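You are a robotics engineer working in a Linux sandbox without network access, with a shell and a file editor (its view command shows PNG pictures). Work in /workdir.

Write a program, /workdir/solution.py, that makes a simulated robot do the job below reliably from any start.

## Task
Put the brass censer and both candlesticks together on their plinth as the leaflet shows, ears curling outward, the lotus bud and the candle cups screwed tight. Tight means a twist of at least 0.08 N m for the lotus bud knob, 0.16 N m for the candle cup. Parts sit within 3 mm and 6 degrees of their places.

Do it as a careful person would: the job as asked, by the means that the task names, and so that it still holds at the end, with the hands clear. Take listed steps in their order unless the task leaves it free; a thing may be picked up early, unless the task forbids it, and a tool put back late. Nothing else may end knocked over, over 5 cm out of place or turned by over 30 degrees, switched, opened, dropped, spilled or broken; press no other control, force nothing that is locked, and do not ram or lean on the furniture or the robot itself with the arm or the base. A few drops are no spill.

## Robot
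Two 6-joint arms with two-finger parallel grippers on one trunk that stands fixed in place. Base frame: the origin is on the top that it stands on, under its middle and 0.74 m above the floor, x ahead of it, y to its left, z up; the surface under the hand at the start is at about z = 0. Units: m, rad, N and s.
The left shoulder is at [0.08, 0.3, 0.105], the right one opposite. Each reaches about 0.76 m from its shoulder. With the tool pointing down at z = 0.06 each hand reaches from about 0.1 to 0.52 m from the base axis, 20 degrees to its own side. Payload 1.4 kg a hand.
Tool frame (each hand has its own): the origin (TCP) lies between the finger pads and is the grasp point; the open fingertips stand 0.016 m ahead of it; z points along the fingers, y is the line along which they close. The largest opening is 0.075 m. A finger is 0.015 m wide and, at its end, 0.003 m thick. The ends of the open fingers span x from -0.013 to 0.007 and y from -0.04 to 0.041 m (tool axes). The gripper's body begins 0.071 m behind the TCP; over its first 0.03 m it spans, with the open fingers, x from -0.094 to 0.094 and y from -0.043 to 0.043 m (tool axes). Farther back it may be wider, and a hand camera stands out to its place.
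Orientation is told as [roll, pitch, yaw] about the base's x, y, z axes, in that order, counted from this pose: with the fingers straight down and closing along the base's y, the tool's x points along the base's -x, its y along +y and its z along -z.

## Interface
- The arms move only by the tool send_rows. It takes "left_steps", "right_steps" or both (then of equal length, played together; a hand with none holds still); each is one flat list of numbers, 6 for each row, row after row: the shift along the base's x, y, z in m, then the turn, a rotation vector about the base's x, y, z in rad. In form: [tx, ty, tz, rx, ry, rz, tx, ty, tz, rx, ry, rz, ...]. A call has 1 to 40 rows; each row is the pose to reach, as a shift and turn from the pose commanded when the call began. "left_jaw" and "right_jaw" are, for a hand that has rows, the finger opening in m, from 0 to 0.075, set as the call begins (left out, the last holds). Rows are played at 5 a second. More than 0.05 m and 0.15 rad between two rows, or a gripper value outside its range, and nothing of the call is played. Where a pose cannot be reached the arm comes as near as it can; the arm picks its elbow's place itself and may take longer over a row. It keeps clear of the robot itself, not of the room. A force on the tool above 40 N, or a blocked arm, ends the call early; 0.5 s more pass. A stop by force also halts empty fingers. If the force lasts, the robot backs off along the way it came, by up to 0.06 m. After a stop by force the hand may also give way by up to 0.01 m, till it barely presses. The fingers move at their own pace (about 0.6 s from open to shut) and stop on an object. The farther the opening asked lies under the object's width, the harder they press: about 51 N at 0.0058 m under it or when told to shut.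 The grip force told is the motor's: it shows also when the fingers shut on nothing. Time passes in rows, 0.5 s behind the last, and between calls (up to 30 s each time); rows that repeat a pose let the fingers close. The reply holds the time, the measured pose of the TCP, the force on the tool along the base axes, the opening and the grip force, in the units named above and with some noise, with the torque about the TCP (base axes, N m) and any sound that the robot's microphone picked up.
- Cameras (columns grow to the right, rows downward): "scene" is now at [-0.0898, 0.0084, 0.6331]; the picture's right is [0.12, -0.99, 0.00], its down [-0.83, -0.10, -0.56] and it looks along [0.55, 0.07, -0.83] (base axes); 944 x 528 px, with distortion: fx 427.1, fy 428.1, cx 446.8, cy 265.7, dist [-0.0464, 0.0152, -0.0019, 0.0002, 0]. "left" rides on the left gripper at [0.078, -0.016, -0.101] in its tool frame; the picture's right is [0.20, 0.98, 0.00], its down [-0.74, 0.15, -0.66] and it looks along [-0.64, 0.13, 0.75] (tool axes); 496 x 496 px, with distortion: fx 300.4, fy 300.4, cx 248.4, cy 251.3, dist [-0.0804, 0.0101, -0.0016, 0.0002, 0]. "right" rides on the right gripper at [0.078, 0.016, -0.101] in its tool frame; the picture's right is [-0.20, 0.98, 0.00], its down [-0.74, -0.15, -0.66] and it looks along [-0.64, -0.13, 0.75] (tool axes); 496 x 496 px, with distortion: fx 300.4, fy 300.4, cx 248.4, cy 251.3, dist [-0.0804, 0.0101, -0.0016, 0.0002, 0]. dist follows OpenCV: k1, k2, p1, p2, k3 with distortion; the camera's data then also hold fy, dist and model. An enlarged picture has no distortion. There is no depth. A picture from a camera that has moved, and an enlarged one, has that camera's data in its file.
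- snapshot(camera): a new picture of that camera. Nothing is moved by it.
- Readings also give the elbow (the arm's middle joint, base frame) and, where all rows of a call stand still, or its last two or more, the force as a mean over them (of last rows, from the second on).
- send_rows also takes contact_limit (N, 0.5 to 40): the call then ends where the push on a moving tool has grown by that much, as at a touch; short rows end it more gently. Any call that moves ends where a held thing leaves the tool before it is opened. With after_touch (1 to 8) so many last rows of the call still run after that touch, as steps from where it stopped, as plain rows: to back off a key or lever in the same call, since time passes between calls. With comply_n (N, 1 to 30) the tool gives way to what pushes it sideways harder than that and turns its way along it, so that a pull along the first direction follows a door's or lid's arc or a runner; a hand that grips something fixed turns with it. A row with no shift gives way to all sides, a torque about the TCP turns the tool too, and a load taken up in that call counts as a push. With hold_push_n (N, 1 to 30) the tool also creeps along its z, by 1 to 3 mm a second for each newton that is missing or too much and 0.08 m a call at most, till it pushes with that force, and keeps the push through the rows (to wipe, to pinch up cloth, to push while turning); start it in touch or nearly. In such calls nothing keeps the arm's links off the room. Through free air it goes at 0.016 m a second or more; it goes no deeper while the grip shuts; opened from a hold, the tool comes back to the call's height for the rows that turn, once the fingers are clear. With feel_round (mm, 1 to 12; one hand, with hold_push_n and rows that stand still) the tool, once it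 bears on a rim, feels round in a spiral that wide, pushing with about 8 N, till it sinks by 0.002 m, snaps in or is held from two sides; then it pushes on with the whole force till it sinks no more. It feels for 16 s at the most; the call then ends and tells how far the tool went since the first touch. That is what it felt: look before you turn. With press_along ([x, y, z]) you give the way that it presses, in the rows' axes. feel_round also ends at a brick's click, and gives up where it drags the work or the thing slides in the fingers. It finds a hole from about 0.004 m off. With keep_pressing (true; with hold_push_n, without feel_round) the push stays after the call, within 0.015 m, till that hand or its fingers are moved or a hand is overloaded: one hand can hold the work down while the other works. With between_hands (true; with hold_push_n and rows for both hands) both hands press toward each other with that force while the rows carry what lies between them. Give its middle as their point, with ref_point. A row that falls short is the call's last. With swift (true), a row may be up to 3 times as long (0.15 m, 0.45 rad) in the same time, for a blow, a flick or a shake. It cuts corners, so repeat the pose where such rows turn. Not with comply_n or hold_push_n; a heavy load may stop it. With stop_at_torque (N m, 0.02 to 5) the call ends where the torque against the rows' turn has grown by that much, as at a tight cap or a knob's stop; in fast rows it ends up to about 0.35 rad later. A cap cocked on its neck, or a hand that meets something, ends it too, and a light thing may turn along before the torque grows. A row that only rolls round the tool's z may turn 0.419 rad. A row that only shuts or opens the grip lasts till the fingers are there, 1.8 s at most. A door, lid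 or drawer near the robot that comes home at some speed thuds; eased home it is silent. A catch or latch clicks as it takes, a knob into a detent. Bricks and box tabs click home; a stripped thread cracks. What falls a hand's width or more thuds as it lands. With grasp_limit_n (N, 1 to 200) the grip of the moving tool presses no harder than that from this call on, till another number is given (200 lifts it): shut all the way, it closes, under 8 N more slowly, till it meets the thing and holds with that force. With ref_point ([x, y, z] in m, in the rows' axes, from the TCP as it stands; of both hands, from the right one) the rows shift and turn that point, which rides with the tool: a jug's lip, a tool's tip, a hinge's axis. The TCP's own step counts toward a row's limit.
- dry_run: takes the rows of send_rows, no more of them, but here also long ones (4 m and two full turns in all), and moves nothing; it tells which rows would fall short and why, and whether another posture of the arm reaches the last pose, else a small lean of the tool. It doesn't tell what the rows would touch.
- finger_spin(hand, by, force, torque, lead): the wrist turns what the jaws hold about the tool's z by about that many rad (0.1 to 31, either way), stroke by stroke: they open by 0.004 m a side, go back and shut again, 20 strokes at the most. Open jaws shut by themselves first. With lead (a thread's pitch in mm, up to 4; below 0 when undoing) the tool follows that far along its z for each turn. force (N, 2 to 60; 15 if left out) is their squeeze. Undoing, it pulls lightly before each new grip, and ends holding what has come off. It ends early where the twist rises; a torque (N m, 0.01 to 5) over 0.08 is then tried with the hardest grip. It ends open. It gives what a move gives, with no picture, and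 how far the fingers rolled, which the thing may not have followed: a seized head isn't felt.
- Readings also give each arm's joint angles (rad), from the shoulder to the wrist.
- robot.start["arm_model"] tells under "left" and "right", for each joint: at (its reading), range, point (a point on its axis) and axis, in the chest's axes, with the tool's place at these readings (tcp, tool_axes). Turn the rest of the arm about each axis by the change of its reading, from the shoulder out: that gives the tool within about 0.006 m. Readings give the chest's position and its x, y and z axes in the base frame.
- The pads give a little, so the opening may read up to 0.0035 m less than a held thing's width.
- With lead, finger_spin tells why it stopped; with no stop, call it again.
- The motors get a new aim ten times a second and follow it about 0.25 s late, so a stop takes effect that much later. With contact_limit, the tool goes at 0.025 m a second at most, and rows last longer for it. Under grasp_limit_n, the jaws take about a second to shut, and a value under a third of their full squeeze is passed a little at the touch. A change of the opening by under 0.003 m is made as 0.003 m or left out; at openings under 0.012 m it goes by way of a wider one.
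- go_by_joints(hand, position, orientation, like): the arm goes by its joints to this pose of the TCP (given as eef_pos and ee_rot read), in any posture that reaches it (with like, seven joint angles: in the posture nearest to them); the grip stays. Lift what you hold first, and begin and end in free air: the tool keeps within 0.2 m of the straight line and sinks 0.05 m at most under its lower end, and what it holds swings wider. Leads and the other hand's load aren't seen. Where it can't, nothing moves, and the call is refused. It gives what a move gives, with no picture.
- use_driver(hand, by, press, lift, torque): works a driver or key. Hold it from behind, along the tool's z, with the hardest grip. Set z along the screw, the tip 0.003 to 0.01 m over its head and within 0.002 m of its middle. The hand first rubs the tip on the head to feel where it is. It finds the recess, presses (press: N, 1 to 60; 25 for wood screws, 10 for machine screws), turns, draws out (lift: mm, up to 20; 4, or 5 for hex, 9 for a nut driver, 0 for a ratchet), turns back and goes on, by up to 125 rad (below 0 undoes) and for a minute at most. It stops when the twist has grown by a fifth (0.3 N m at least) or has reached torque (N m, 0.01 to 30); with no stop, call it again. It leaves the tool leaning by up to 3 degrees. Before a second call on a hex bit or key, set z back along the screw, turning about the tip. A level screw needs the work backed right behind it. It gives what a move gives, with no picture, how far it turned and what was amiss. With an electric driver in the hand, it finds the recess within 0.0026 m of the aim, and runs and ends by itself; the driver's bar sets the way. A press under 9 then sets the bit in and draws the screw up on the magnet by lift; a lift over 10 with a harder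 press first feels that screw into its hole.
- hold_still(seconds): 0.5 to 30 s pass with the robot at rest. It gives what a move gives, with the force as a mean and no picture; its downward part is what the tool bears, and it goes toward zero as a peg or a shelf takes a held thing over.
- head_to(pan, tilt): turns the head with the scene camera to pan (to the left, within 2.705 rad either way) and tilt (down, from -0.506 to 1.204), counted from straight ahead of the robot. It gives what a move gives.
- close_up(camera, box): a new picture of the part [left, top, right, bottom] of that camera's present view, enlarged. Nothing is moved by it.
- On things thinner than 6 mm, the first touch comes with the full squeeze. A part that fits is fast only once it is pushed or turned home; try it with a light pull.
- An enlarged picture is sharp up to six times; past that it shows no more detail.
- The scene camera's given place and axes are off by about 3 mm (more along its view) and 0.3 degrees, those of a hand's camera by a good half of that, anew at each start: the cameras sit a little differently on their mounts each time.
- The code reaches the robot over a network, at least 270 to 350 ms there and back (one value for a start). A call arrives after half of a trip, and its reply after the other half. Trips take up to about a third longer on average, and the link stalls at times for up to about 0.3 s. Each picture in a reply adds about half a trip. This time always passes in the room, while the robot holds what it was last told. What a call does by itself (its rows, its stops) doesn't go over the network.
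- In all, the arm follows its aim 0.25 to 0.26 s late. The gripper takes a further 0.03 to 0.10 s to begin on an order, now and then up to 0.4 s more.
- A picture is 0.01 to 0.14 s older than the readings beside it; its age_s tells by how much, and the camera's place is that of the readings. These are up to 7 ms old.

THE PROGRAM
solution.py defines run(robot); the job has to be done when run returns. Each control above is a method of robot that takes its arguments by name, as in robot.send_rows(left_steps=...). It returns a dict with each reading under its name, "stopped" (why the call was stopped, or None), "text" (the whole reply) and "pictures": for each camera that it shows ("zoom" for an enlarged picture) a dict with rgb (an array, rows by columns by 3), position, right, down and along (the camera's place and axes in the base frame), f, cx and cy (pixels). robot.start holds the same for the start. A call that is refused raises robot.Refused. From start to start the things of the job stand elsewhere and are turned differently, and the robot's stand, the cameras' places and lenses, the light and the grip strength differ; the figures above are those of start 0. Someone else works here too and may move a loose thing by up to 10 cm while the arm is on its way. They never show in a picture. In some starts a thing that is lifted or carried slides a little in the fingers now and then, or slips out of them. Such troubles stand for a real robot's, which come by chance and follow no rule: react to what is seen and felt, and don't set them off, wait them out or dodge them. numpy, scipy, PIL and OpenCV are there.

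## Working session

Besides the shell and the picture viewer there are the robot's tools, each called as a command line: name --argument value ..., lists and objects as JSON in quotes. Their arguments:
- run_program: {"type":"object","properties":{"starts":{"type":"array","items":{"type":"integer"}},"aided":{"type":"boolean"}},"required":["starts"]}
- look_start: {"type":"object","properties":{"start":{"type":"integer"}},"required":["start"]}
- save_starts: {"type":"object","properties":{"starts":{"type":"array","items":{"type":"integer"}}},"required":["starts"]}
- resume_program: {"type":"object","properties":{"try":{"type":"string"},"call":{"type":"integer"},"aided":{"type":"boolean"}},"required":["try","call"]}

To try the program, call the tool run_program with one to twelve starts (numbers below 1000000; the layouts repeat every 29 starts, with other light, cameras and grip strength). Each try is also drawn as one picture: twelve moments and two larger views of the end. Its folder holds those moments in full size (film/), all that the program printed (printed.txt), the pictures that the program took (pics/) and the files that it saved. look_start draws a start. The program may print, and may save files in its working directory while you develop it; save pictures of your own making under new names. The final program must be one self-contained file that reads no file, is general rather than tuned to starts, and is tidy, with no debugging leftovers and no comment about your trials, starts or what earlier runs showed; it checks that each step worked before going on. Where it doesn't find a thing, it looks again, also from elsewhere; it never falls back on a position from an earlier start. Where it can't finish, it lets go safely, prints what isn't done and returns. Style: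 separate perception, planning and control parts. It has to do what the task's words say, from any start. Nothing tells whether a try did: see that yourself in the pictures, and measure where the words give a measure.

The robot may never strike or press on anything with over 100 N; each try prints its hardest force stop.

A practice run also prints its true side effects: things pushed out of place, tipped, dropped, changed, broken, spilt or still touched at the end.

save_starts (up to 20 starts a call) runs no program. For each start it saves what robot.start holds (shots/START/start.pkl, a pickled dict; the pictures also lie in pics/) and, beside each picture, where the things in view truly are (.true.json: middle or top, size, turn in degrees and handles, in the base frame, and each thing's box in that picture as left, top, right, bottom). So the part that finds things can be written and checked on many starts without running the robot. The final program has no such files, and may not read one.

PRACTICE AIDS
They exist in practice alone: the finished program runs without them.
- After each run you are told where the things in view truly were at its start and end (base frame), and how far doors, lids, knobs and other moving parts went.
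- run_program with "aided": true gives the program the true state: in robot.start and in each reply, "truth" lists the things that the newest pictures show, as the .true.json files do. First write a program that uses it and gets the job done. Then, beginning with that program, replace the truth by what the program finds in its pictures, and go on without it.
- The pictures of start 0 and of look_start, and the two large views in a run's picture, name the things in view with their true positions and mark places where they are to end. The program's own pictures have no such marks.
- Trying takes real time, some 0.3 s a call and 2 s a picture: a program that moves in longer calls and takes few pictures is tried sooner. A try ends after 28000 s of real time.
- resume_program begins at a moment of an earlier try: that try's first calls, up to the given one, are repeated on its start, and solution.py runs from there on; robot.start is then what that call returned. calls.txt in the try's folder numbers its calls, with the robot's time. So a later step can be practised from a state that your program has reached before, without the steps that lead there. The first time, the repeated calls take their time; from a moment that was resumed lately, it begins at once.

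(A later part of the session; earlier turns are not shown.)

```bash
cd /workdir && wc -l src/* dev/* && cat src/00_head.py src/10_arm.py
```

```text
   121 src/00_head.py
   135 src/10_arm.py
   143 src/20_shapes.py
    56 src/21_parts.py
    49 src/22_hand.py
   238 src/30_view.py
   247 src/35_fit.py
   215 src/50_plan.py
   129 src/60_drive.py
    14 dev/an.py
    53 dev/an2.py
    68 dev/ba.py
    29 dev/cal_test.py
    24 dev/fit_test.py
    48 dev/kin.py
    63 dev/lib.py
     2 dev/mk.sh
    25 dev/off.py
    65 dev/ofl.py
    29 dev/plan_test.py
    21 dev/rec.py
    45 dev/refine.py
    25 dev/t1.py
    17 dev/t2.py
    22 dev/t3.py
    33 dev/t4.py
     8 dev/t5.py
    21 dev/tour.py
  1945 total
"""Assembles the brass altar set (censer and two candlesticks) on its plinth.

The file has five parts: geometry, models of the arms and the parts, perception,
planning, and control with the job itself. Lengths are in m, angles in rad, and
poses are 4x4 matrices in the base frame unless a name says otherwise.
"""
import functools
import itertools

import cv2
import numpy as np
import scipy.sparse as sparse
from scipy.linalg import block_diag
from scipy.ndimage import distance_transform_edt
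from scipy.sparse.csgraph import dijkstra
from scipy.spatial import ConvexHull
from scipy.spatial.transform import Rotation

cv2.setNumThreads(1)

MM = 1e-3
DEG = np.pi / 180
SIDES = ("left", "right")
UP = np.array([0.0, 0.0, 1.0])


class Trouble(Exception):
    """A step did not work; the message says what was seen or felt."""


# =============================================================================
# Geometry
# =============================================================================

def shift(x=0.0, y=0.0, z=0.0):
    pose = np.eye(4)
    pose[:3, 3] = x, y, z
    return pose


def turn(axis, angle):
    """Poses turned about coordinate axis 0, 1 or 2; angle may be an array."""
    angle = np.asarray(angle, float)
    pose = np.zeros(angle.shape + (4, 4))
    i, j = (axis + 1) % 3, (axis + 2) % 3
    pose[..., axis, axis] = pose[..., 3, 3] = 1
    pose[..., i, i] = pose[..., j, j] = np.cos(angle)
    pose[..., j, i] = np.sin(angle)
    pose[..., i, j] = -np.sin(angle)
    return pose


def make_pose(rotation, position):
    pose = np.eye(4)
    pose[:3, :3], pose[:3, 3] = rotation, position
    return pose


def inverse(pose):
    out = np.zeros_like(pose)
    out[..., :3, :3] = np.swapaxes(pose[..., :3, :3], -1, -2)
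    out[..., :3, 3] = -np.einsum("...ij,...j->...i", out[..., :3, :3], pose[..., :3, 3])
    out[..., 3, 3] = 1
    return out


def apply(pose, points):
    """Points (n x 3) or one point, carried by one pose or by each of many."""
    points = np.asarray(points, float)
    if points.ndim == 1:
        return pose[..., :3, :3] @ points + pose[..., :3, 3]
    return points @ np.swapaxes(pose[..., :3, :3], -1, -2) + pose[..., None, :3, 3]


def rotation_of(vector):
    return cv2.Rodrigues(np.asarray(vector, float))[0]


def nudge(pose, step):
    """The pose shifted by step[:3] and turned about its own origin by step[3:]."""
    return make_pose(rotation_of(step[3:]) @ pose[:3, :3], pose[:3, 3] + step[:3])


def difference(pose, origin):
    """The step that nudges origin onto pose."""
    spin = Rotation.from_matrix(pose[:3, :3] @ origin[:3, :3].T).as_rotvec()
    return np.r_[pose[:3, 3] - origin[:3, 3], spin]


def norm(vectors):
    return np.linalg.norm(vectors, axis=-1)


def unit(vectors):
    return vectors / np.maximum(norm(vectors), 1e-12)[..., None]


def wrap(angle):
    return (angle + np.pi) % (2 * np.pi) - np.pi


def yaw_of(pose):
    return np.arctan2(pose[1, 0], pose[0, 0])


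def lean_of(pose):
    return np.arccos(np.clip(pose[2, 2], -1, 1))


def standing(x, y, z=0.0, yaw=0.0):
    return shift(x, y, z) @ turn(2, yaw)


FINGERS_DOWN = np.diag([-1.0, 1.0, -1.0, 1.0])


def tool_pose(position, heading, tilt):
    """A tool whose fingers close level and lean from straight down toward heading."""
    return shift(*position) @ turn(2, heading) @ turn(1, -tilt) @ FINGERS_DOWN


# =============================================================================
# Models: the arms
# =============================================================================

JOINT_RANGE = np.array([[-2.583, 3.019], [-1.536, 2.059], [0.035, 3.054],
                        [-1.536, 1.536], [0.035, 3.107], [-2.059, 2.059]])
UPPER_ARM, FOREARM, FOREARM_RISE, WRIST, HAND, HAND_OFFSET = 0.264, 0.245, 0.06, 0.0739, 0.1663, 0.044
SHOULDER_HEIGHT, SHOULDER_OFFSET = 0.1051, 0.02
JOINT_AXES = (2, 1, 1, 1, 0, 2)
LINK_MASSES = ((1, 1.47, (0, 0, 0.13)), (2, 0.98, (-0.04, 0, 0.12)), (3, 0.47, (0, 0, 0.04)),
               (4, 0.40, (0, 0, 0.02)), (5, 0.70, (0.01, 0, 0.08)))


class Arm:
    """Kinematics of one arm: as its motors tell it, and with its calibrated errors.

    The errors are a small shift and turn before each joint and at the tool,
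    then each joint's give under load, then each joint's backlash.
    """

    ERROR_MEAN = np.r_[np.zeros(4), -0.9, np.zeros(37), [0, 0.04, 0.07, 0.21, 0.35, 0.3],
                       [0.14, 0.1, 0.1, 0.15, 0.12, 0.1]] * DEG

    def __init__(self, side):
        self.side = side
        self.sign = 1 if side == "left" else -1
        self.base = np.array([0.06, 0.3 * self.sign, SHOULDER_HEIGHT])
        self.links = [shift(*self.base), shift(SHOULDER_OFFSET), shift(z=UPPER_ARM),
                      shift(-FOREARM_RISE, 0, FOREARM), shift(z=WRIST), shift(), shift(HAND_OFFSET, 0, HAND)]
        self.senses = np.array([-self.sign, 1, 1, 1, -self.sign, -self.sign])
        self.zeros = np.array([0, 0, 0, 0, np.pi / 2, 0])
        self.set_errors(self.ERROR_MEAN)

    @staticmethod
    def error_spread():
        links = np.tile(np.r_[[0.7 * MM] * 3, [0.25 * DEG] * 3], (7, 1))
        links[0] = [6 * MM] * 3 + [0.7 * DEG] * 3
        links[6] = [2 * MM] * 3 + [0.7 * DEG] * 3
        for joint, axis in enumerate(JOINT_AXES):
            links[joint, 3 + axis] = 1.5 * DEG
        return np.r_[links.ravel(), np.array([1e-3, 0.02, 0.04, 0.1, 0.15, 0.1]) * DEG, [0.04 * DEG] * 6]

    def set_errors(self, errors):
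        self.errors = np.array(errors)
        self.true_links = [link @ nudge(np.eye(4), step)
                           for link, step in zip(self.links, self.errors[:42].reshape(7, 6))]

    def frames(self, q, links=None):
        """Each joint's frame after its turn, then the tool's; q may be n x 6."""
        links = links or self.links
        angles = (np.asarray(q) - self.zeros) * self.senses
        frames, pose = [], np.eye(4)
        for joint, axis in enumerate(JOINT_AXES):
            pose = pose @ links[joint] @ turn(axis, angles[..., joint])
            frames.append(pose)
        return frames + [pose @ links[6]]

    def forward(self, q):
        return self.frames(q)[6]

    def backward(self, pose):
        """Joint angles for one pose or many; NaN where the arm is too short."""
        wrist = apply(pose, [-HAND_OFFSET, 0, -HAND]) - self.base
        heading = np.arctan2(wrist[..., 1], wrist[..., 0])
        local = turn(2, -heading) @ pose
        pitch = np.arctan2(local[..., 0, 2], local[..., 2, 2]) % (2 * np.pi)
        sway = np.arcsin(np.clip(-local[..., 1, 2], -1, 1))
        rest = turn(0, -sway) @ turn(1, -pitch) @ local
        out = norm(wrist[..., :2]) - SHOULDER_OFFSET - WRIST * np.sin(pitch)
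        up = wrist[..., 2] - WRIST * np.cos(pitch)
        forearm = np.hypot(FOREARM, FOREARM_RISE)
        cosine = (out ** 2 + up ** 2 - UPPER_ARM ** 2 - forearm ** 2) / (2 * UPPER_ARM * forearm)
        bend = np.where(abs(cosine) < 0.985, np.arccos(np.clip(cosine, -1, 1)), np.nan)
        shoulder = np.arctan2(out, up) - np.arctan2(forearm * np.sin(bend), UPPER_ARM + forearm * cosine)
        elbow = bend + np.arctan2(FOREARM_RISE, FOREARM)
        roll = np.arctan2(rest[..., 1, 0], rest[..., 0, 0])
        return np.stack([heading, shoulder, elbow, pitch - shoulder - elbow, sway, roll], -1) * self.senses + self.zeros

    @staticmethod
    def margin(q):
        """How far joint angles are from the nearest joint's end; negative if out of reach."""
        return np.nan_to_num(np.minimum(q - JOINT_RANGE[:, 0], JOINT_RANGE[:, 1] - q), nan=-1).min(-1)

    def joint_lines(self, frames):
        axes = np.stack([f[..., :3, a] * s for f, a, s in zip(frames, JOINT_AXES, self.senses)], -2)
        return axes, np.stack([f[..., :3, 3] for f in frames[:6]], -2)

    def jacobian(self, q, point=None):
        """Step of the tool (or of a point on it) for each joint's turn, 6 x 6."""
        frames = self.frames(q)
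        axes, origins = self.joint_lines(frames)
        point = frames[6][:3, 3] if point is None else point
        return np.r_[np.cross(axes, point - origins).T, axes.T]

    def load_terms(self, q, lag, payload):
        """Gravity's torque on each joint, and the side of its backlash that it rests on."""
        frames = self.frames(q)
        axes, origins = self.joint_lines(frames)
        torque = np.zeros(np.shape(q))
        for link, mass, middle in LINK_MASSES + ((6, payload, (0, 0, 0)),):
            lever = apply(frames[link], middle)[..., None, :] - origins
            moments = 9.81 * mass * (lever[..., 0] * axes[..., 1] - lever[..., 1] * axes[..., 0])
            torque[..., :link + 1] += moments[..., :link + 1]
        rest = np.tanh(torque / 0.06)
        rest[..., 0] = lag
        return torque, rest

    def true_frames(self, q, lag=0.0, payload=0.0):
        """Frames with the errors. lag (-1 to 1) is where the first joint lies in its backlash."""
        torque, rest = self.load_terms(q, lag, payload)
        return self.frames(q + self.errors[42:48] * torque + self.errors[48:] * rest, self.true_links)

    def true_pose(self, q, lag=0.0, payload=0.0):
        return self.true_frames(q, lag, payload)[6]

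    def solve(self, pose, lag=0.0, payload=0.0, rounds=4):
        """Motor angles that truly bring the tool to one pose or many; NaN if none do."""
        q = goal = self.backward(pose)
        for _ in range(rounds):
            q = q + wrap(goal - self.backward(self.true_pose(q, lag, payload)))
        return q

    def error_jacobian(self, q, lag, point):
        """Step of a point on the tool for each of the error terms."""
        frames = self.true_frames(q, lag)
        columns = []
        for parent, link in zip([np.eye(4)] + frames[:6], self.true_links):
            frame = parent @ link
            axes = parent[:3, :3].T
            columns += [np.c_[axes, np.zeros((3, 3))], np.c_[np.cross(axes, point - frame[:3, 3]), axes]]
        by_joint = self.jacobian(q, point).T
        columns += [by_joint * term[:, None] for term in self.load_terms(q, lag, 0.0)]
        return np.vstack(columns).T
```

```bash
cd /workdir && cat src/20_shapes.py src/21_parts.py
```

```text
# =============================================================================
# Models: the parts and the gripper
# =============================================================================

class Piece:
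    """A convex piece of a shape.

    look names its material. give tells how far (as a share of its radius) its
    outline may lie inside the model, as on flutes; None keeps it out of fits.
    """

    def __init__(self, corners, look="brass", give=0.0, round_=False):
        self.corners, self.look, self.give, self.round = np.asarray(corners, float), look, give, round_

    def planes(self):
        return np.unique(ConvexHull(self.corners).equations.round(7), axis=0)

    def distance(self, points):
        """At least how far points are from the piece; negative inside it."""
        return (points @ self.planes[:, :3].T + self.planes[:, 3]).max(-1)

    def skin(self, gap):
        """Points about gap apart all over the surface."""
        points = [self.corners]
        for a, b, c in self.corners[ConvexHull(self.corners).simplices]:
            steps = int(2 * norm(np.array([b - a, c - b, a - c])).max() / gap) + 1
            i, j = np.tril_indices(steps + 1)
            points.append(a + np.outer(i / steps, b - a) + np.outer(j / steps, c - b))
        points = np.concatenate(points)
        kept = np.unique(np.round(points / gap).astype(int), axis=0, return_index=True)[1]
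        return points[np.union1d(kept, np.arange(8 * (len(self.corners) <= 16)))]


def lathe(profile, look="brass", give=0.0, sides=40):
    """Pieces of a body of revolution from its (radius, height) corners in mm."""
    angles = np.arange(sides) * 2 * np.pi / sides
    rings = [np.c_[r * np.cos(angles), r * np.sin(angles), np.full(sides, z)] * MM for r, z in profile]
    return [Piece(np.r_[a, b], look, give, True) for a, b in zip(rings, rings[1:]) if a[0, 2] != b[0, 2]]


def block(xs, ys, zs, look="brass", give=0.0):
    """A box from its spans in mm; a single number is a span centred on zero."""
    spans = [(-s / 2, s / 2) if np.isscalar(s) else s for s in (xs, ys, zs)]
    return [Piece(np.array(list(itertools.product(*spans))) * MM, look, give)]


def plate(outline, thickness):
    """A convex outline of (x, z) corners in mm, made thick along y."""
    return [Piece(np.array([(x, y, z) for x, z in outline for y in (-thickness / 2, thickness / 2)]) * MM)]


class Shape:
    """A rigid thing. Its origin is the middle of its underside and z is its axis.

    period is the turn about z after which it looks the same; 0 if it is round.
    """

    def __init__(self, name, pieces, period=0.0, mass=0.0, holds=(), gap=6 * MM):
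        self.name, self.pieces, self.period, self.mass, self.holds, self.gap = name, pieces, period, mass, holds, gap
        self.corners = np.concatenate([piece.corners for piece in pieces])
        self.low, self.high = self.corners.min(0), self.corners.max(0)
        self.middle = (self.low + self.high) / 2
        self.radius = norm(self.corners - self.middle).max()
        self.box = np.array(list(itertools.product(*zip(self.low, self.high))))

    def field(self):
        """Distances to the shape on a grid around it: first corner, cell size, values."""
        cell = max(1.25 * MM, (np.prod(self.high - self.low + 0.03) / 3e5) ** (1 / 3))
        corner = self.low - 0.015
        filled = np.zeros(np.ceil((self.high + 0.015 - corner) / cell).astype(int) + 1, bool)
        for piece in self.pieces:
            spans = tuple(slice(int(a), int(b) + 2) for a, b in
                          zip((piece.corners.min(0) - corner) / cell, (piece.corners.max(0) - corner) / cell))
            points = np.moveaxis(np.mgrid[spans], 0, -1) * cell + corner
            filled[spans] |= piece.distance(points) < 0.4 * cell
        return corner, cell, (distance_transform_edt(~filled) * cell).astype(np.float32)

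    def distance(self, points):
        """How far points in the shape's frame are from it."""
        if len(self.pieces) <= 2 and not self.pieces[0].round:
            return np.min([piece.distance(points) for piece in self.pieces], 0)
        corner, cell, values = self.field
        place = (points - corner) / cell
        within = np.clip(place, 0, np.array(values.shape) - 1)
        index = (within + 0.5).astype(int)
        return np.hypot(values[index[..., 0], index[..., 1], index[..., 2]], norm(place - within) * cell)

    def clusters(self):
        """The surface as groups of points: (middle, radius, points) for each."""
        groups = [piece.skin(self.gap) for piece in self.pieces]
        if self.holds:
            groups = [np.concatenate(groups)]
        return [(g.mean(0), norm(g - g.mean(0)).max(), g) for g in groups]

    def grasps(self):
        """Tool poses in the shape's frame, by hold, lean and azimuth; NaN where a hold has none."""
        return np.array([hold.tool_poses() for hold in self.holds])


LEANS = np.arange(-127.5, 136, 7.5) * DEG
AZIMUTHS = np.arange(24) * 15 * DEG
FINGER_END = 15.5 * MM


class Hold:
    """A place to grip a shape, in mm.

    point lies midway between the two pads, which are width apart. The fingers' ends
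    reach depth below it. every is the turn (degrees) between the azimuths that fit.
    """

    def __init__(self, point, width, depth, every=15, first=0, cost=0.0):
        self.point, self.width, self.depth = np.array(point) * MM, width * MM, depth * MM
        self.fits = (np.round(AZIMUTHS / DEG) - first) % every == 0
        self.cost = cost

    def tool_pose(self, lean, azimuth):
        """The tool in the shape's frame, leaning from the shape's axis toward azimuth."""
        pad = shift((self.depth - 6 * MM) * np.sin(lean), 0,
                    max(self.depth * np.cos(lean), min(self.depth, 7 * MM)) - FINGER_END)
        return shift(*self.point) @ turn(2, azimuth) @ turn(1, -lean) @ FINGERS_DOWN @ pad

    def tool_poses(self):
        poses = np.array([self.tool_pose(lean, AZIMUTHS) for lean in LEANS])
        poses[:, ~self.fits] = np.nan
        return poses


def ear_pieces(spine, boss):
    """The ear's bar along a spine of (x, z, half width) in mm, with its round boss."""
    spine = np.array(spine, float)
    along = unit(np.gradient(spine[:, :2], axis=0))
    across = np.c_[along[:, 1], -along[:, 0]] * spine[:, 2:]
    pairs = np.stack([spine[:, :2] - across, spine[:, :2] + across], 1)
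    angles = np.arange(24) * np.pi / 12
    disc = np.c_[boss[0] + boss[2] * np.cos(angles), boss[1] + boss[2] * np.sin(angles)]
    return sum((plate(np.r_[a, b], boss[3]) for a, b in zip(pairs, pairs[1:])), []) + plate(disc, boss[4])


def rounded_board(length, width, bottom, top, radius):
    layers = ((0, 2, 1), (2, 0, 1), (2, 2, 0), (0.85, 0.85, 0.42))
    corners = [block(length - a * radius, width - b * radius, (bottom + c * radius, top - c * radius))[0].corners
               for a, b, c in layers]
    return [Piece(np.concatenate(corners), "wood")]


PLINTH_TOP = 20.5 * MM
RING_OFFSET = 131.7 * MM
SOCKET_OFFSET = 52.5 * MM

PLINTH = Shape("plinth", rounded_board(360, 110, 8, 20.5, 2.3) + block(334, 70, (20.5, 25), "wood", None), np.pi)
STAND = Shape("censer stand",
              block(80, 56, (0, 7.5)) + block(66.8, 44.6, (7.5, 12.5))
              + lathe([(20.4, 12.5), (13.3, 22), (12, 28), (13.9, 36), (22, 43), (22, 45)]) + block(23.8, 13.4, (45, 55)),
              np.pi, 0.4, [Hold((0, 0, 44), 44, 13)])
BOWL = Shape("censer bowl",
             block(37, 31, (0, 10))
             + lathe([(21, 10), (27.1, 15), (35.8, 20), (42.4, 31), (43.5, 38), (42.6, 47), (35.4, 58), (25, 65)], give=0.02)
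             + lathe([(27.9, 65), (27.9, 75)]) + block((43, 61.4), 15.7, (28, 51.5)) + block((-61.4, -43), 15.7, (28, 51.5)),
             np.pi, 0.4, [Hold((0, 0, 70), 55.8, 3.5)])
LID = Shape("censer lid",
            lathe([(23, 0), (23, 7), (28.5, 7), (28.5, 15)])
            + lathe([(28.5, 15), (24.6, 20.4), (19.3, 26.4), (14.9, 30.3), (10, 32)], give=0.02)
            + lathe([(10, 32), (10, 35), (3, 35), (3, 42), (2, 43)]),
            0, 0.15, [Hold((0, 0, 11), 57, 4)])
KNOB = Shape("lotus bud",
             lathe([(10.5, 0), (10.5, 3), (7, 6), (7, 9)])
             + lathe([(7, 9), (11.4, 14), (12, 19), (10.2, 27), (5, 35), (0.9, 40)], give=0.04),
             0, 0.06, [Hold((0, 0, 18), 24, 8)])
EAR = Shape("censer ear",
            block(10, 8, (0, 23))
            + ear_pieces([(0, 23, 6), (0, 45, 6), (3, 58, 6), (10, 69, 6), (19, 75, 5)], (21, 75, 9, 8, 10)),
            2 * np.pi, 0.06, [Hold((0, 0, 34), 8, 7, 180), Hold((2, 0, 55), 8, 9, 180), Hold((21, 0, 75), 10, 8, 180),
                              Hold((0, 0, 33), 12, 5, 180, 90, 0.3)])
FOOT = Shape("candlestick foot",
             lathe([(29.2, 0), (29.2, 6.2), (11.4, 24.5), (11.4, 35.7)])
             + lathe([(3, 35.7), (3, 147), (2, 148)], "steel"),
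             0, 0.3, [Hold((0, 0, 85), 6, 12), Hold((0, 0, 105), 6, 12, cost=0.2), Hold((0, 0, 30), 23, 4, cost=0.5)])
STEM = Shape("fluted stem",
             lathe([(13.5, 0), (13.5, 3), (10.2, 5.8)])
             + lathe([(10.2, 5.8), (16.5, 12), (17.8, 18), (17.4, 24), (14.6, 31), (9.4, 40.8)], give=0.03)
             + lathe([(9.4, 40.8), (9.4, 44.4), (12, 47), (12, 50)]),
             0, 0.2, [Hold((0, 0, 48.5), 24, 9)])
PAN = Shape("drip pan", lathe([(12, 0), (40, 3.3), (40, 5), (11.5, 5), (11.5, 16)]),
            0, 0.12, [Hold((0, 0, 11), 23, 4)])
NECK = Shape("plain neck",
             lathe([(12.5, 0), (12.5, 3), (8.5, 6), (8.5, 16), (11.5, 19), (8.5, 22), (8.5, 32), (12.5, 35), (12.5, 38)]),
             0, 0.08, [Hold((0, 0, 36.5), 25, 13)])
CUP = Shape("candle cup", lathe([(11.5, 0), (11.5, 3), (9, 5), (9, 8.5), (13.5, 13.5), (13.7, 28), (17, 32), (17, 34)]),
            0, 0.08, [Hold((0, 0, 33), 34, 12)])
EAR_BLOCK = Shape("ear block", block(56, 75, (0, 5), "wood") + block((-12.5, 12.5), 69, (5, 26), "wood"), np.pi)
POST = Shape("camera post", lathe([(62, 0), (62, 30)], "robot", None, 12) + block((-70, 35), 70, (30, 700), "robot", None))
PARTS = (STAND, BOWL, LID, KNOB, EAR, FOOT, STEM, PAN, NECK, CUP)
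```

```bash
cd /workdir && cat src/22_hand.py src/30_view.py
```

```text
def solid(*layers):
    """A convex grey piece from layers of (z, x span, y span) in mm."""
    return [Piece(np.array([(x, y, z) for z, xs, ys in layers for x in xs for y in ys]) * MM, "robot", None)]


def strut(start, end, width):
    """A square bar between two points in mm."""
    along = unit(np.subtract(end, start))
    across = unit(np.cross(along, [0.1, 1, 0.1]))
    spokes = np.array([across, np.cross(along, across)]) * width / 2
    corners = [tip + a * spokes[0] + b * spokes[1] for tip in (start, end) for a in (-1, 1) for b in (-1, 1)]
    return [Piece(np.array(corners) * MM, "robot", None)]


def finger(sign):
    """One finger in the tool's frame with the jaws shut."""
    def out(thickness):
        return 0, sign * thickness
    pieces = (solid((15, (-6, 6.5), out(3)), (-20, (-35, 6.5), out(14)))
              + solid((-20, (-35, 6.5), out(14)), (-42, (-60, 6.5), out(21)))
              + solid((-42, (-60, 6.5), out(21)), (-57, (-98, 6.5), out(27)), (-66, (-98, 6.5), out(27))))
    return Shape("finger", pieces, gap=5 * MM)


def palm(sign):
    """The gripper's body, with the camera on its bracket, in the tool's frame."""
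    lens = np.array([78, -16 * sign, -101])
    back = lens + 12 * np.array([0.64, -0.13 * sign, -0.75])
    motor = lathe([(30, -200), (30, -95)], "robot", None, 12)[0]
    motor.corners[:, 0] -= HAND_OFFSET
    return Shape("palm", solid((-60, (-100, 7), (-43, 43)), (-95, (-95, 3), (-43, 43))) + [motor]
                 + strut(lens, 2 * back - lens, 24) + strut(back, np.array([-20, 0, -125]), 10), gap=9 * MM)


FINGERS = {sign: finger(sign) for sign in (-1, 1)}
PALMS = {"left": palm(1), "right": palm(-1)}
LIMBS = [Shape(name, pieces, gap=20 * MM) for name, pieces in (
    ("shoulder", strut([10, 0, -100], [10, 0, 40], 85)),
    ("upper arm", strut([0, 0, -30], [0, 0, 295], 75)),
    ("forearm", strut([-20, 0, -20], [-60, 0, 60], 90) + strut([-60, 0, 30], [-60, 0, 275], 62)),
    ("wrist", strut([0, 0, -32], [0, 0, 105], 70)))]


def robot_bodies(side, frames, width):
    """The bodies of one arm at these joint frames and jaw opening."""
    return ([Body(FINGERS[sign], frames[6] @ shift(y=sign * width / 2)) for sign in (-1, 1)]
            + [Body(PALMS[side], frames[6])] + [Body(shape, frame) for shape, frame in zip(LIMBS, frames)])


# =============================================================================
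# Perception: pictures and calibration
# =============================================================================

def told_pose(picture):
    """The camera's pose as the robot tells it: x right, y down, z along the view."""
    axes = np.c_[picture["right"], picture["down"], picture["along"]]
    return make_pose(Rotation.from_matrix(axes).as_matrix(), picture["position"])


class View:
    """A picture with its lens and the best known pose of its camera."""

    def __init__(self, picture, camera, pose=None, q=None, lag=0.0):
        self.rgb = picture.get("rgb")
        self.camera, self.q, self.lag = camera, q, lag
        self.told = told_pose(picture)
        self.pose = self.told if pose is None else pose
        self.focal = np.array([picture["f"], picture.get("fy", picture["f"])], float)
        self.centre = np.array([picture["cx"], picture["cy"]], float)
        self.distortion = np.array(picture.get("dist", np.zeros(5)), float)
        self.size = np.array(self.rgb.shape[1::-1])
        self.slopes = {}

    def smooth(self):
        return cv2.GaussianBlur(self.rgb.astype(np.float32), (0, 0), 0.7)

    def pixels(self, points, pose=None):
        """Pixels of points in the base frame; far outside for points behind the camera."""
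        local = apply(inverse(self.pose if pose is None else pose), points)
        flat = np.clip(local[..., :2] / np.maximum(local[..., 2:], 1e-3), -3, 3)
        if self.distortion.any():
            k1, k2, p1, p2, k3 = self.distortion
            x, y = flat[..., 0], flat[..., 1]
            r = np.minimum(x * x + y * y, 2.0)
            flat = flat * (1 + r * (k1 + r * (k2 + r * k3)))[..., None] + np.stack(
                [2 * p1 * x * y + p2 * (r + 2 * x * x), p1 * (r + 2 * y * y) + 2 * p2 * x * y], -1)
        return np.where(local[..., 2:] > 1e-3, flat * self.focal + self.centre, -1e4)

    def inside(self, pixels, border=0):
        return ((pixels >= border) & (pixels <= self.size - 1 - border)).all(-1)

    def flatten(self, pixels):
        """Pixels as undistorted points on the plane z = 1 of the camera."""
        flat = (np.asarray(pixels, float).reshape(-1, 1, 2) - self.centre) / self.focal
        return cv2.undistortPointsIter(flat, np.eye(3), self.distortion, None, None, (3, 30, 1e-9))[:, 0]

    def rays(self, pixels):
        flat = self.flatten(pixels)
        return unit(np.c_[flat, np.ones(len(flat))]) @ self.pose[:3, :3].T

    def on_level(self, pixels, height=0.0):
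        """Where the rays through pixels meet the level plane at height."""
        rays, eye = self.rays(pixels), self.pose[:3, 3]
        return eye + rays * ((height - eye[2]) / np.minimum(rays[:, 2], -1e-3))[:, None]


def find_features(view, mask):
    grey = cv2.cvtColor(view.rgb, cv2.COLOR_RGB2GRAY)
    finder = cv2.SIFT_create(1200, contrastThreshold=0.012, enable_precise_upscale=True)
    points, codes = finder.detectAndCompute(grey, mask)
    if len(points) < 2:
        return np.zeros((0, 2)), np.zeros((0, 128), np.float32)
    return view.flatten([p.pt for p in points]), np.sqrt(codes / codes.sum(1, keepdims=True))


def match_features(first, second):
    """Index pairs of features that look alike and fit one two-view geometry."""
    if min(len(first[0]), len(second[0])) < 12:
        return []
    likeness = first[1] @ second[1].T
    index, best = np.arange(len(likeness)), likeness.argmax(1)
    top = likeness[index, best]
    mutual = top >= likeness.max(0)[best]
    likeness[index, best] = 0
    good = index[mutual & (1 - top < 0.55 * (1 - likeness.max(1)))]
    if len(good) < 12:
        return []
    _, kept = cv2.findEssentialMat(first[0][good], second[0][best[good]], np.eye(3), cv2.RANSAC, 0.99, 0.003, 200)
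    if kept is None or kept.sum() < 12:
        return []
    good = good[kept[:, 0] > 0]
    return list(zip(good, best[good]))


def track_features(views, masks):
    """Features seen in three or more views: first guesses of their places, and their sightings."""
    features = [find_features(view, mask) for view, mask in zip(views, masks)]
    parent = {}

    def root(node):
        while parent.setdefault(node, node) != node:
            parent[node] = node = parent[parent[node]]
        return node

    for i, j in itertools.combinations(range(len(views)), 2):
        if views[i].pose[:3, 2] @ views[j].pose[:3, 2] > 0.4:
            for a, b in match_features(features[i], features[j]):
                first, second = root((i, a)), root((j, b))
                parent[first] = second
    tracks = {}
    for node in list(parent):
        tracks.setdefault(root(node), []).append(node)
    places, sightings = [], []
    for track in tracks.values():
        if len(track) < 3 or len({i for i, _ in track}) < len(track):
            continue
        eyes = np.array([views[i].pose[:3, 3] for i, _ in track])
        rays = unit(np.array([views[i].pose[:3, :3] @ np.r_[features[i][0][k], 1] for i, k in track]))
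        across = np.eye(3) - rays[:, :, None] * rays[:, None, :]
        place = np.linalg.solve(across.sum(0) + 1e-3 * np.eye(3),
                                np.einsum("nij,nj->i", across, eyes) + 1e-3 * (eyes[0] + rays[0]))
        if ((place - eyes) * rays).sum(1).min() < 0.15:
            place = eyes[0] + 3 * rays[0]
        sightings += [(i, len(places), *features[i][0][k]) for i, k in track]
        places.append(place)
    return np.array(places), np.array(sightings)


class Rig:
    """Turns told camera poses into true ones, once calibrated from overlapping pictures."""

    JOINT_SCATTER = np.array([0.06, 0.015, 0.015, 0.03, 0.04, 0.04]) * DEG
    HEAD_SPREAD = np.r_[3 * MM, 3 * MM, 6 * MM, [0.3 * DEG] * 3]

    def __init__(self, start):
        self.arms = {side: Arm(side) for side in SIDES}
        self.told_mounts = {}
        for side in SIDES:
            model = start["arm_model"][side]
            axes = Rotation.from_matrix(np.array(model["tool_axes"]).T).as_matrix()
            tool = make_pose(axes, start[side + "_eef_pos"])
            self.told_mounts[side] = inverse(tool) @ told_pose(start["pictures"][side])
        self.mounts = dict(self.told_mounts)
        self.head_error = np.zeros(6)
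        self.levelling = np.eye(4)
        self.landmarks = np.zeros((0, 3))

    def view(self, picture, camera, lag=0.0, payload=0.0):
        view = View(picture, camera, lag=lag)
        if camera != "scene":
            view.q = self.arms[camera].backward(view.told @ inverse(self.told_mounts[camera]))
        view.pose = self.camera_pose(view, payload)
        return view

    def camera_pose(self, view, payload=0.0):
        if view.camera == "scene":
            return self.levelling @ view.told @ nudge(np.eye(4), self.head_error)
        return self.arms[view.camera].true_pose(view.q, view.lag, payload) @ self.mounts[view.camera]

    def scatter(self, view):
        """Covariance of a camera's true pose about the calibrated one."""
        floor = np.diag(np.r_[[0.15 * MM] * 3, [0.02 * DEG] * 3] ** 2)
        if view.camera == "scene":
            return floor
        steps = self.arms[view.camera].jacobian(view.q, view.pose[:3, 3]) * self.JOINT_SCATTER
        return floor + steps @ steps.T

    def move_frame(self, change):
        """Carries the whole calibration into a corrected base frame."""
        self.levelling = change @ self.levelling
        self.landmarks = apply(change, self.landmarks)
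        for arm in self.arms.values():
            errors = arm.errors.copy()
            errors[:6] = difference(change @ arm.true_links[0], arm.links[0])
            arm.set_errors(errors)

    def model_terms(self, views, poses):
        """Normal equations that tie the cameras' poses to the arms' and head's errors."""
        count, per_arm = 6 * len(views), len(Arm.ERROR_MEAN)
        slots = {"left": slice(count, count + per_arm), "right": slice(count + per_arm, count + 2 * per_arm),
                 "scene": slice(count + 2 * per_arm, None)}
        leeway = np.r_[Arm.error_spread(), Arm.error_spread(), self.HEAD_SPREAD]
        away = np.r_[np.concatenate([self.arms[s].errors - Arm.ERROR_MEAN for s in SIDES]), self.head_error]
        normal = np.diag(np.r_[np.zeros(count), leeway ** -2.0])
        slope = np.r_[np.zeros(count), away / leeway ** 2]
        for i, (view, pose) in enumerate(zip(views, poses)):
            view.pose = self.camera_pose(view)
            rows = np.zeros((6, len(slope)))
            rows[:, 6 * i:6 * i + 6] = np.eye(6)
            if view.camera == "scene":
                rows[:, slots["scene"]] = -np.kron(np.eye(2), view.told[:3, :3])
            else:
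                arm = self.arms[view.camera]
                rows[:, slots[view.camera]] = -arm.error_jacobian(view.q, view.lag, view.pose[:3, 3])
            used = np.flatnonzero(rows.any(0))
            weighted = rows[:, used].T @ np.linalg.inv(self.scatter(view))
            normal[np.ix_(used, used)] += weighted @ rows[:, used]
            slope[used] += weighted @ difference(pose, view.pose)
        return normal, slope, slots

    def calibrate(self, views, masks):
        """Bundle adjustment. Returns how many sightings fit in each view."""
        places, sightings = track_features(views, masks)
        if len(places) < 50:
            return np.zeros(len(views), int)
        seen_by, seen, flat = sightings[:, 0].astype(int), sightings[:, 1].astype(int), sightings[:, 2:]
        focal = np.array([view.focal[0] for view in views])[seen_by]
        poses, count = np.array([view.pose for view in views]), 6 * len(views)
        rows = np.arange(2 * len(seen))
        for step in range(24):
            reach = places[seen] - poses[seen_by, :3, 3]
            local = np.einsum("nij,ni->nj", poses[seen_by, :3, :3], reach)
            depth = np.maximum(local[:, 2:], 0.03)
            residual = (local[:, :2] / depth - flat) * focal[:, None]
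            miss, tolerance = norm(residual), max(0.5, 30 * 0.7 ** step)
            weight = (local[:, 2] > 0.03) / np.sqrt(1 + (miss / tolerance) ** 2) / max(0.5, tolerance / 3)
            lens = np.concatenate([np.tile(np.eye(2), (len(seen), 1, 1)), -(local[:, :2] / depth)[..., None]], 2)
            by_place = np.einsum("nak,njk->naj", lens * (focal * weight / depth[:, 0])[:, None, None],
                                 poses[seen_by, :3, :3])
            by_camera = np.concatenate([-by_place, np.cross(by_place, reach[:, None])], 2)
            cameras, points = (
                sparse.csr_matrix((block.ravel(), (rows.repeat(width), (width * index.repeat(2)[:, None]
                                                                       + np.arange(width)).ravel())),
                                  shape=(len(rows), width * total))
                for block, index, width, total in ((by_camera, seen_by, 6, len(views)),
                                                   (by_place, seen, 3, len(places))))
            residual = (residual * weight[:, None]).ravel()
            blocks = np.eye(3) * (30 / np.maximum(norm(places), 0.5) ** 2)[:, None, None]
            np.add.at(blocks, seen, np.einsum("nai,naj->nij", by_place, by_place))
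            solved = sparse.bsr_matrix((np.linalg.inv(blocks), np.arange(len(places)), np.arange(len(places) + 1)))
            coupling, pull = cameras.T @ points, points.T @ residual
            normal, slope, slots = self.model_terms(views, poses)
            normal[:count, :count] += (cameras.T @ cameras - coupling @ solved @ coupling.T).toarray()
            slope[:count] += cameras.T @ residual - coupling @ (solved @ pull)
            change = -np.linalg.solve(normal, slope)
            places -= (solved @ (pull + coupling.T @ change[:count])).reshape(-1, 3)
            poses = np.array([nudge(pose, c) for pose, c in zip(poses, change[:count].reshape(-1, 6))])
            self.head_error = self.head_error + change[slots["scene"]]
            for side, arm in self.arms.items():
                arm.set_errors(arm.errors + change[slots[side]])
        for view, pose in zip(views, poses):
            view.pose = pose
        self.landmarks = places[np.bincount(seen[miss < 1], minlength=len(places)) >= 4]
        return np.bincount(seen_by[miss < 1], minlength=len(views))
```

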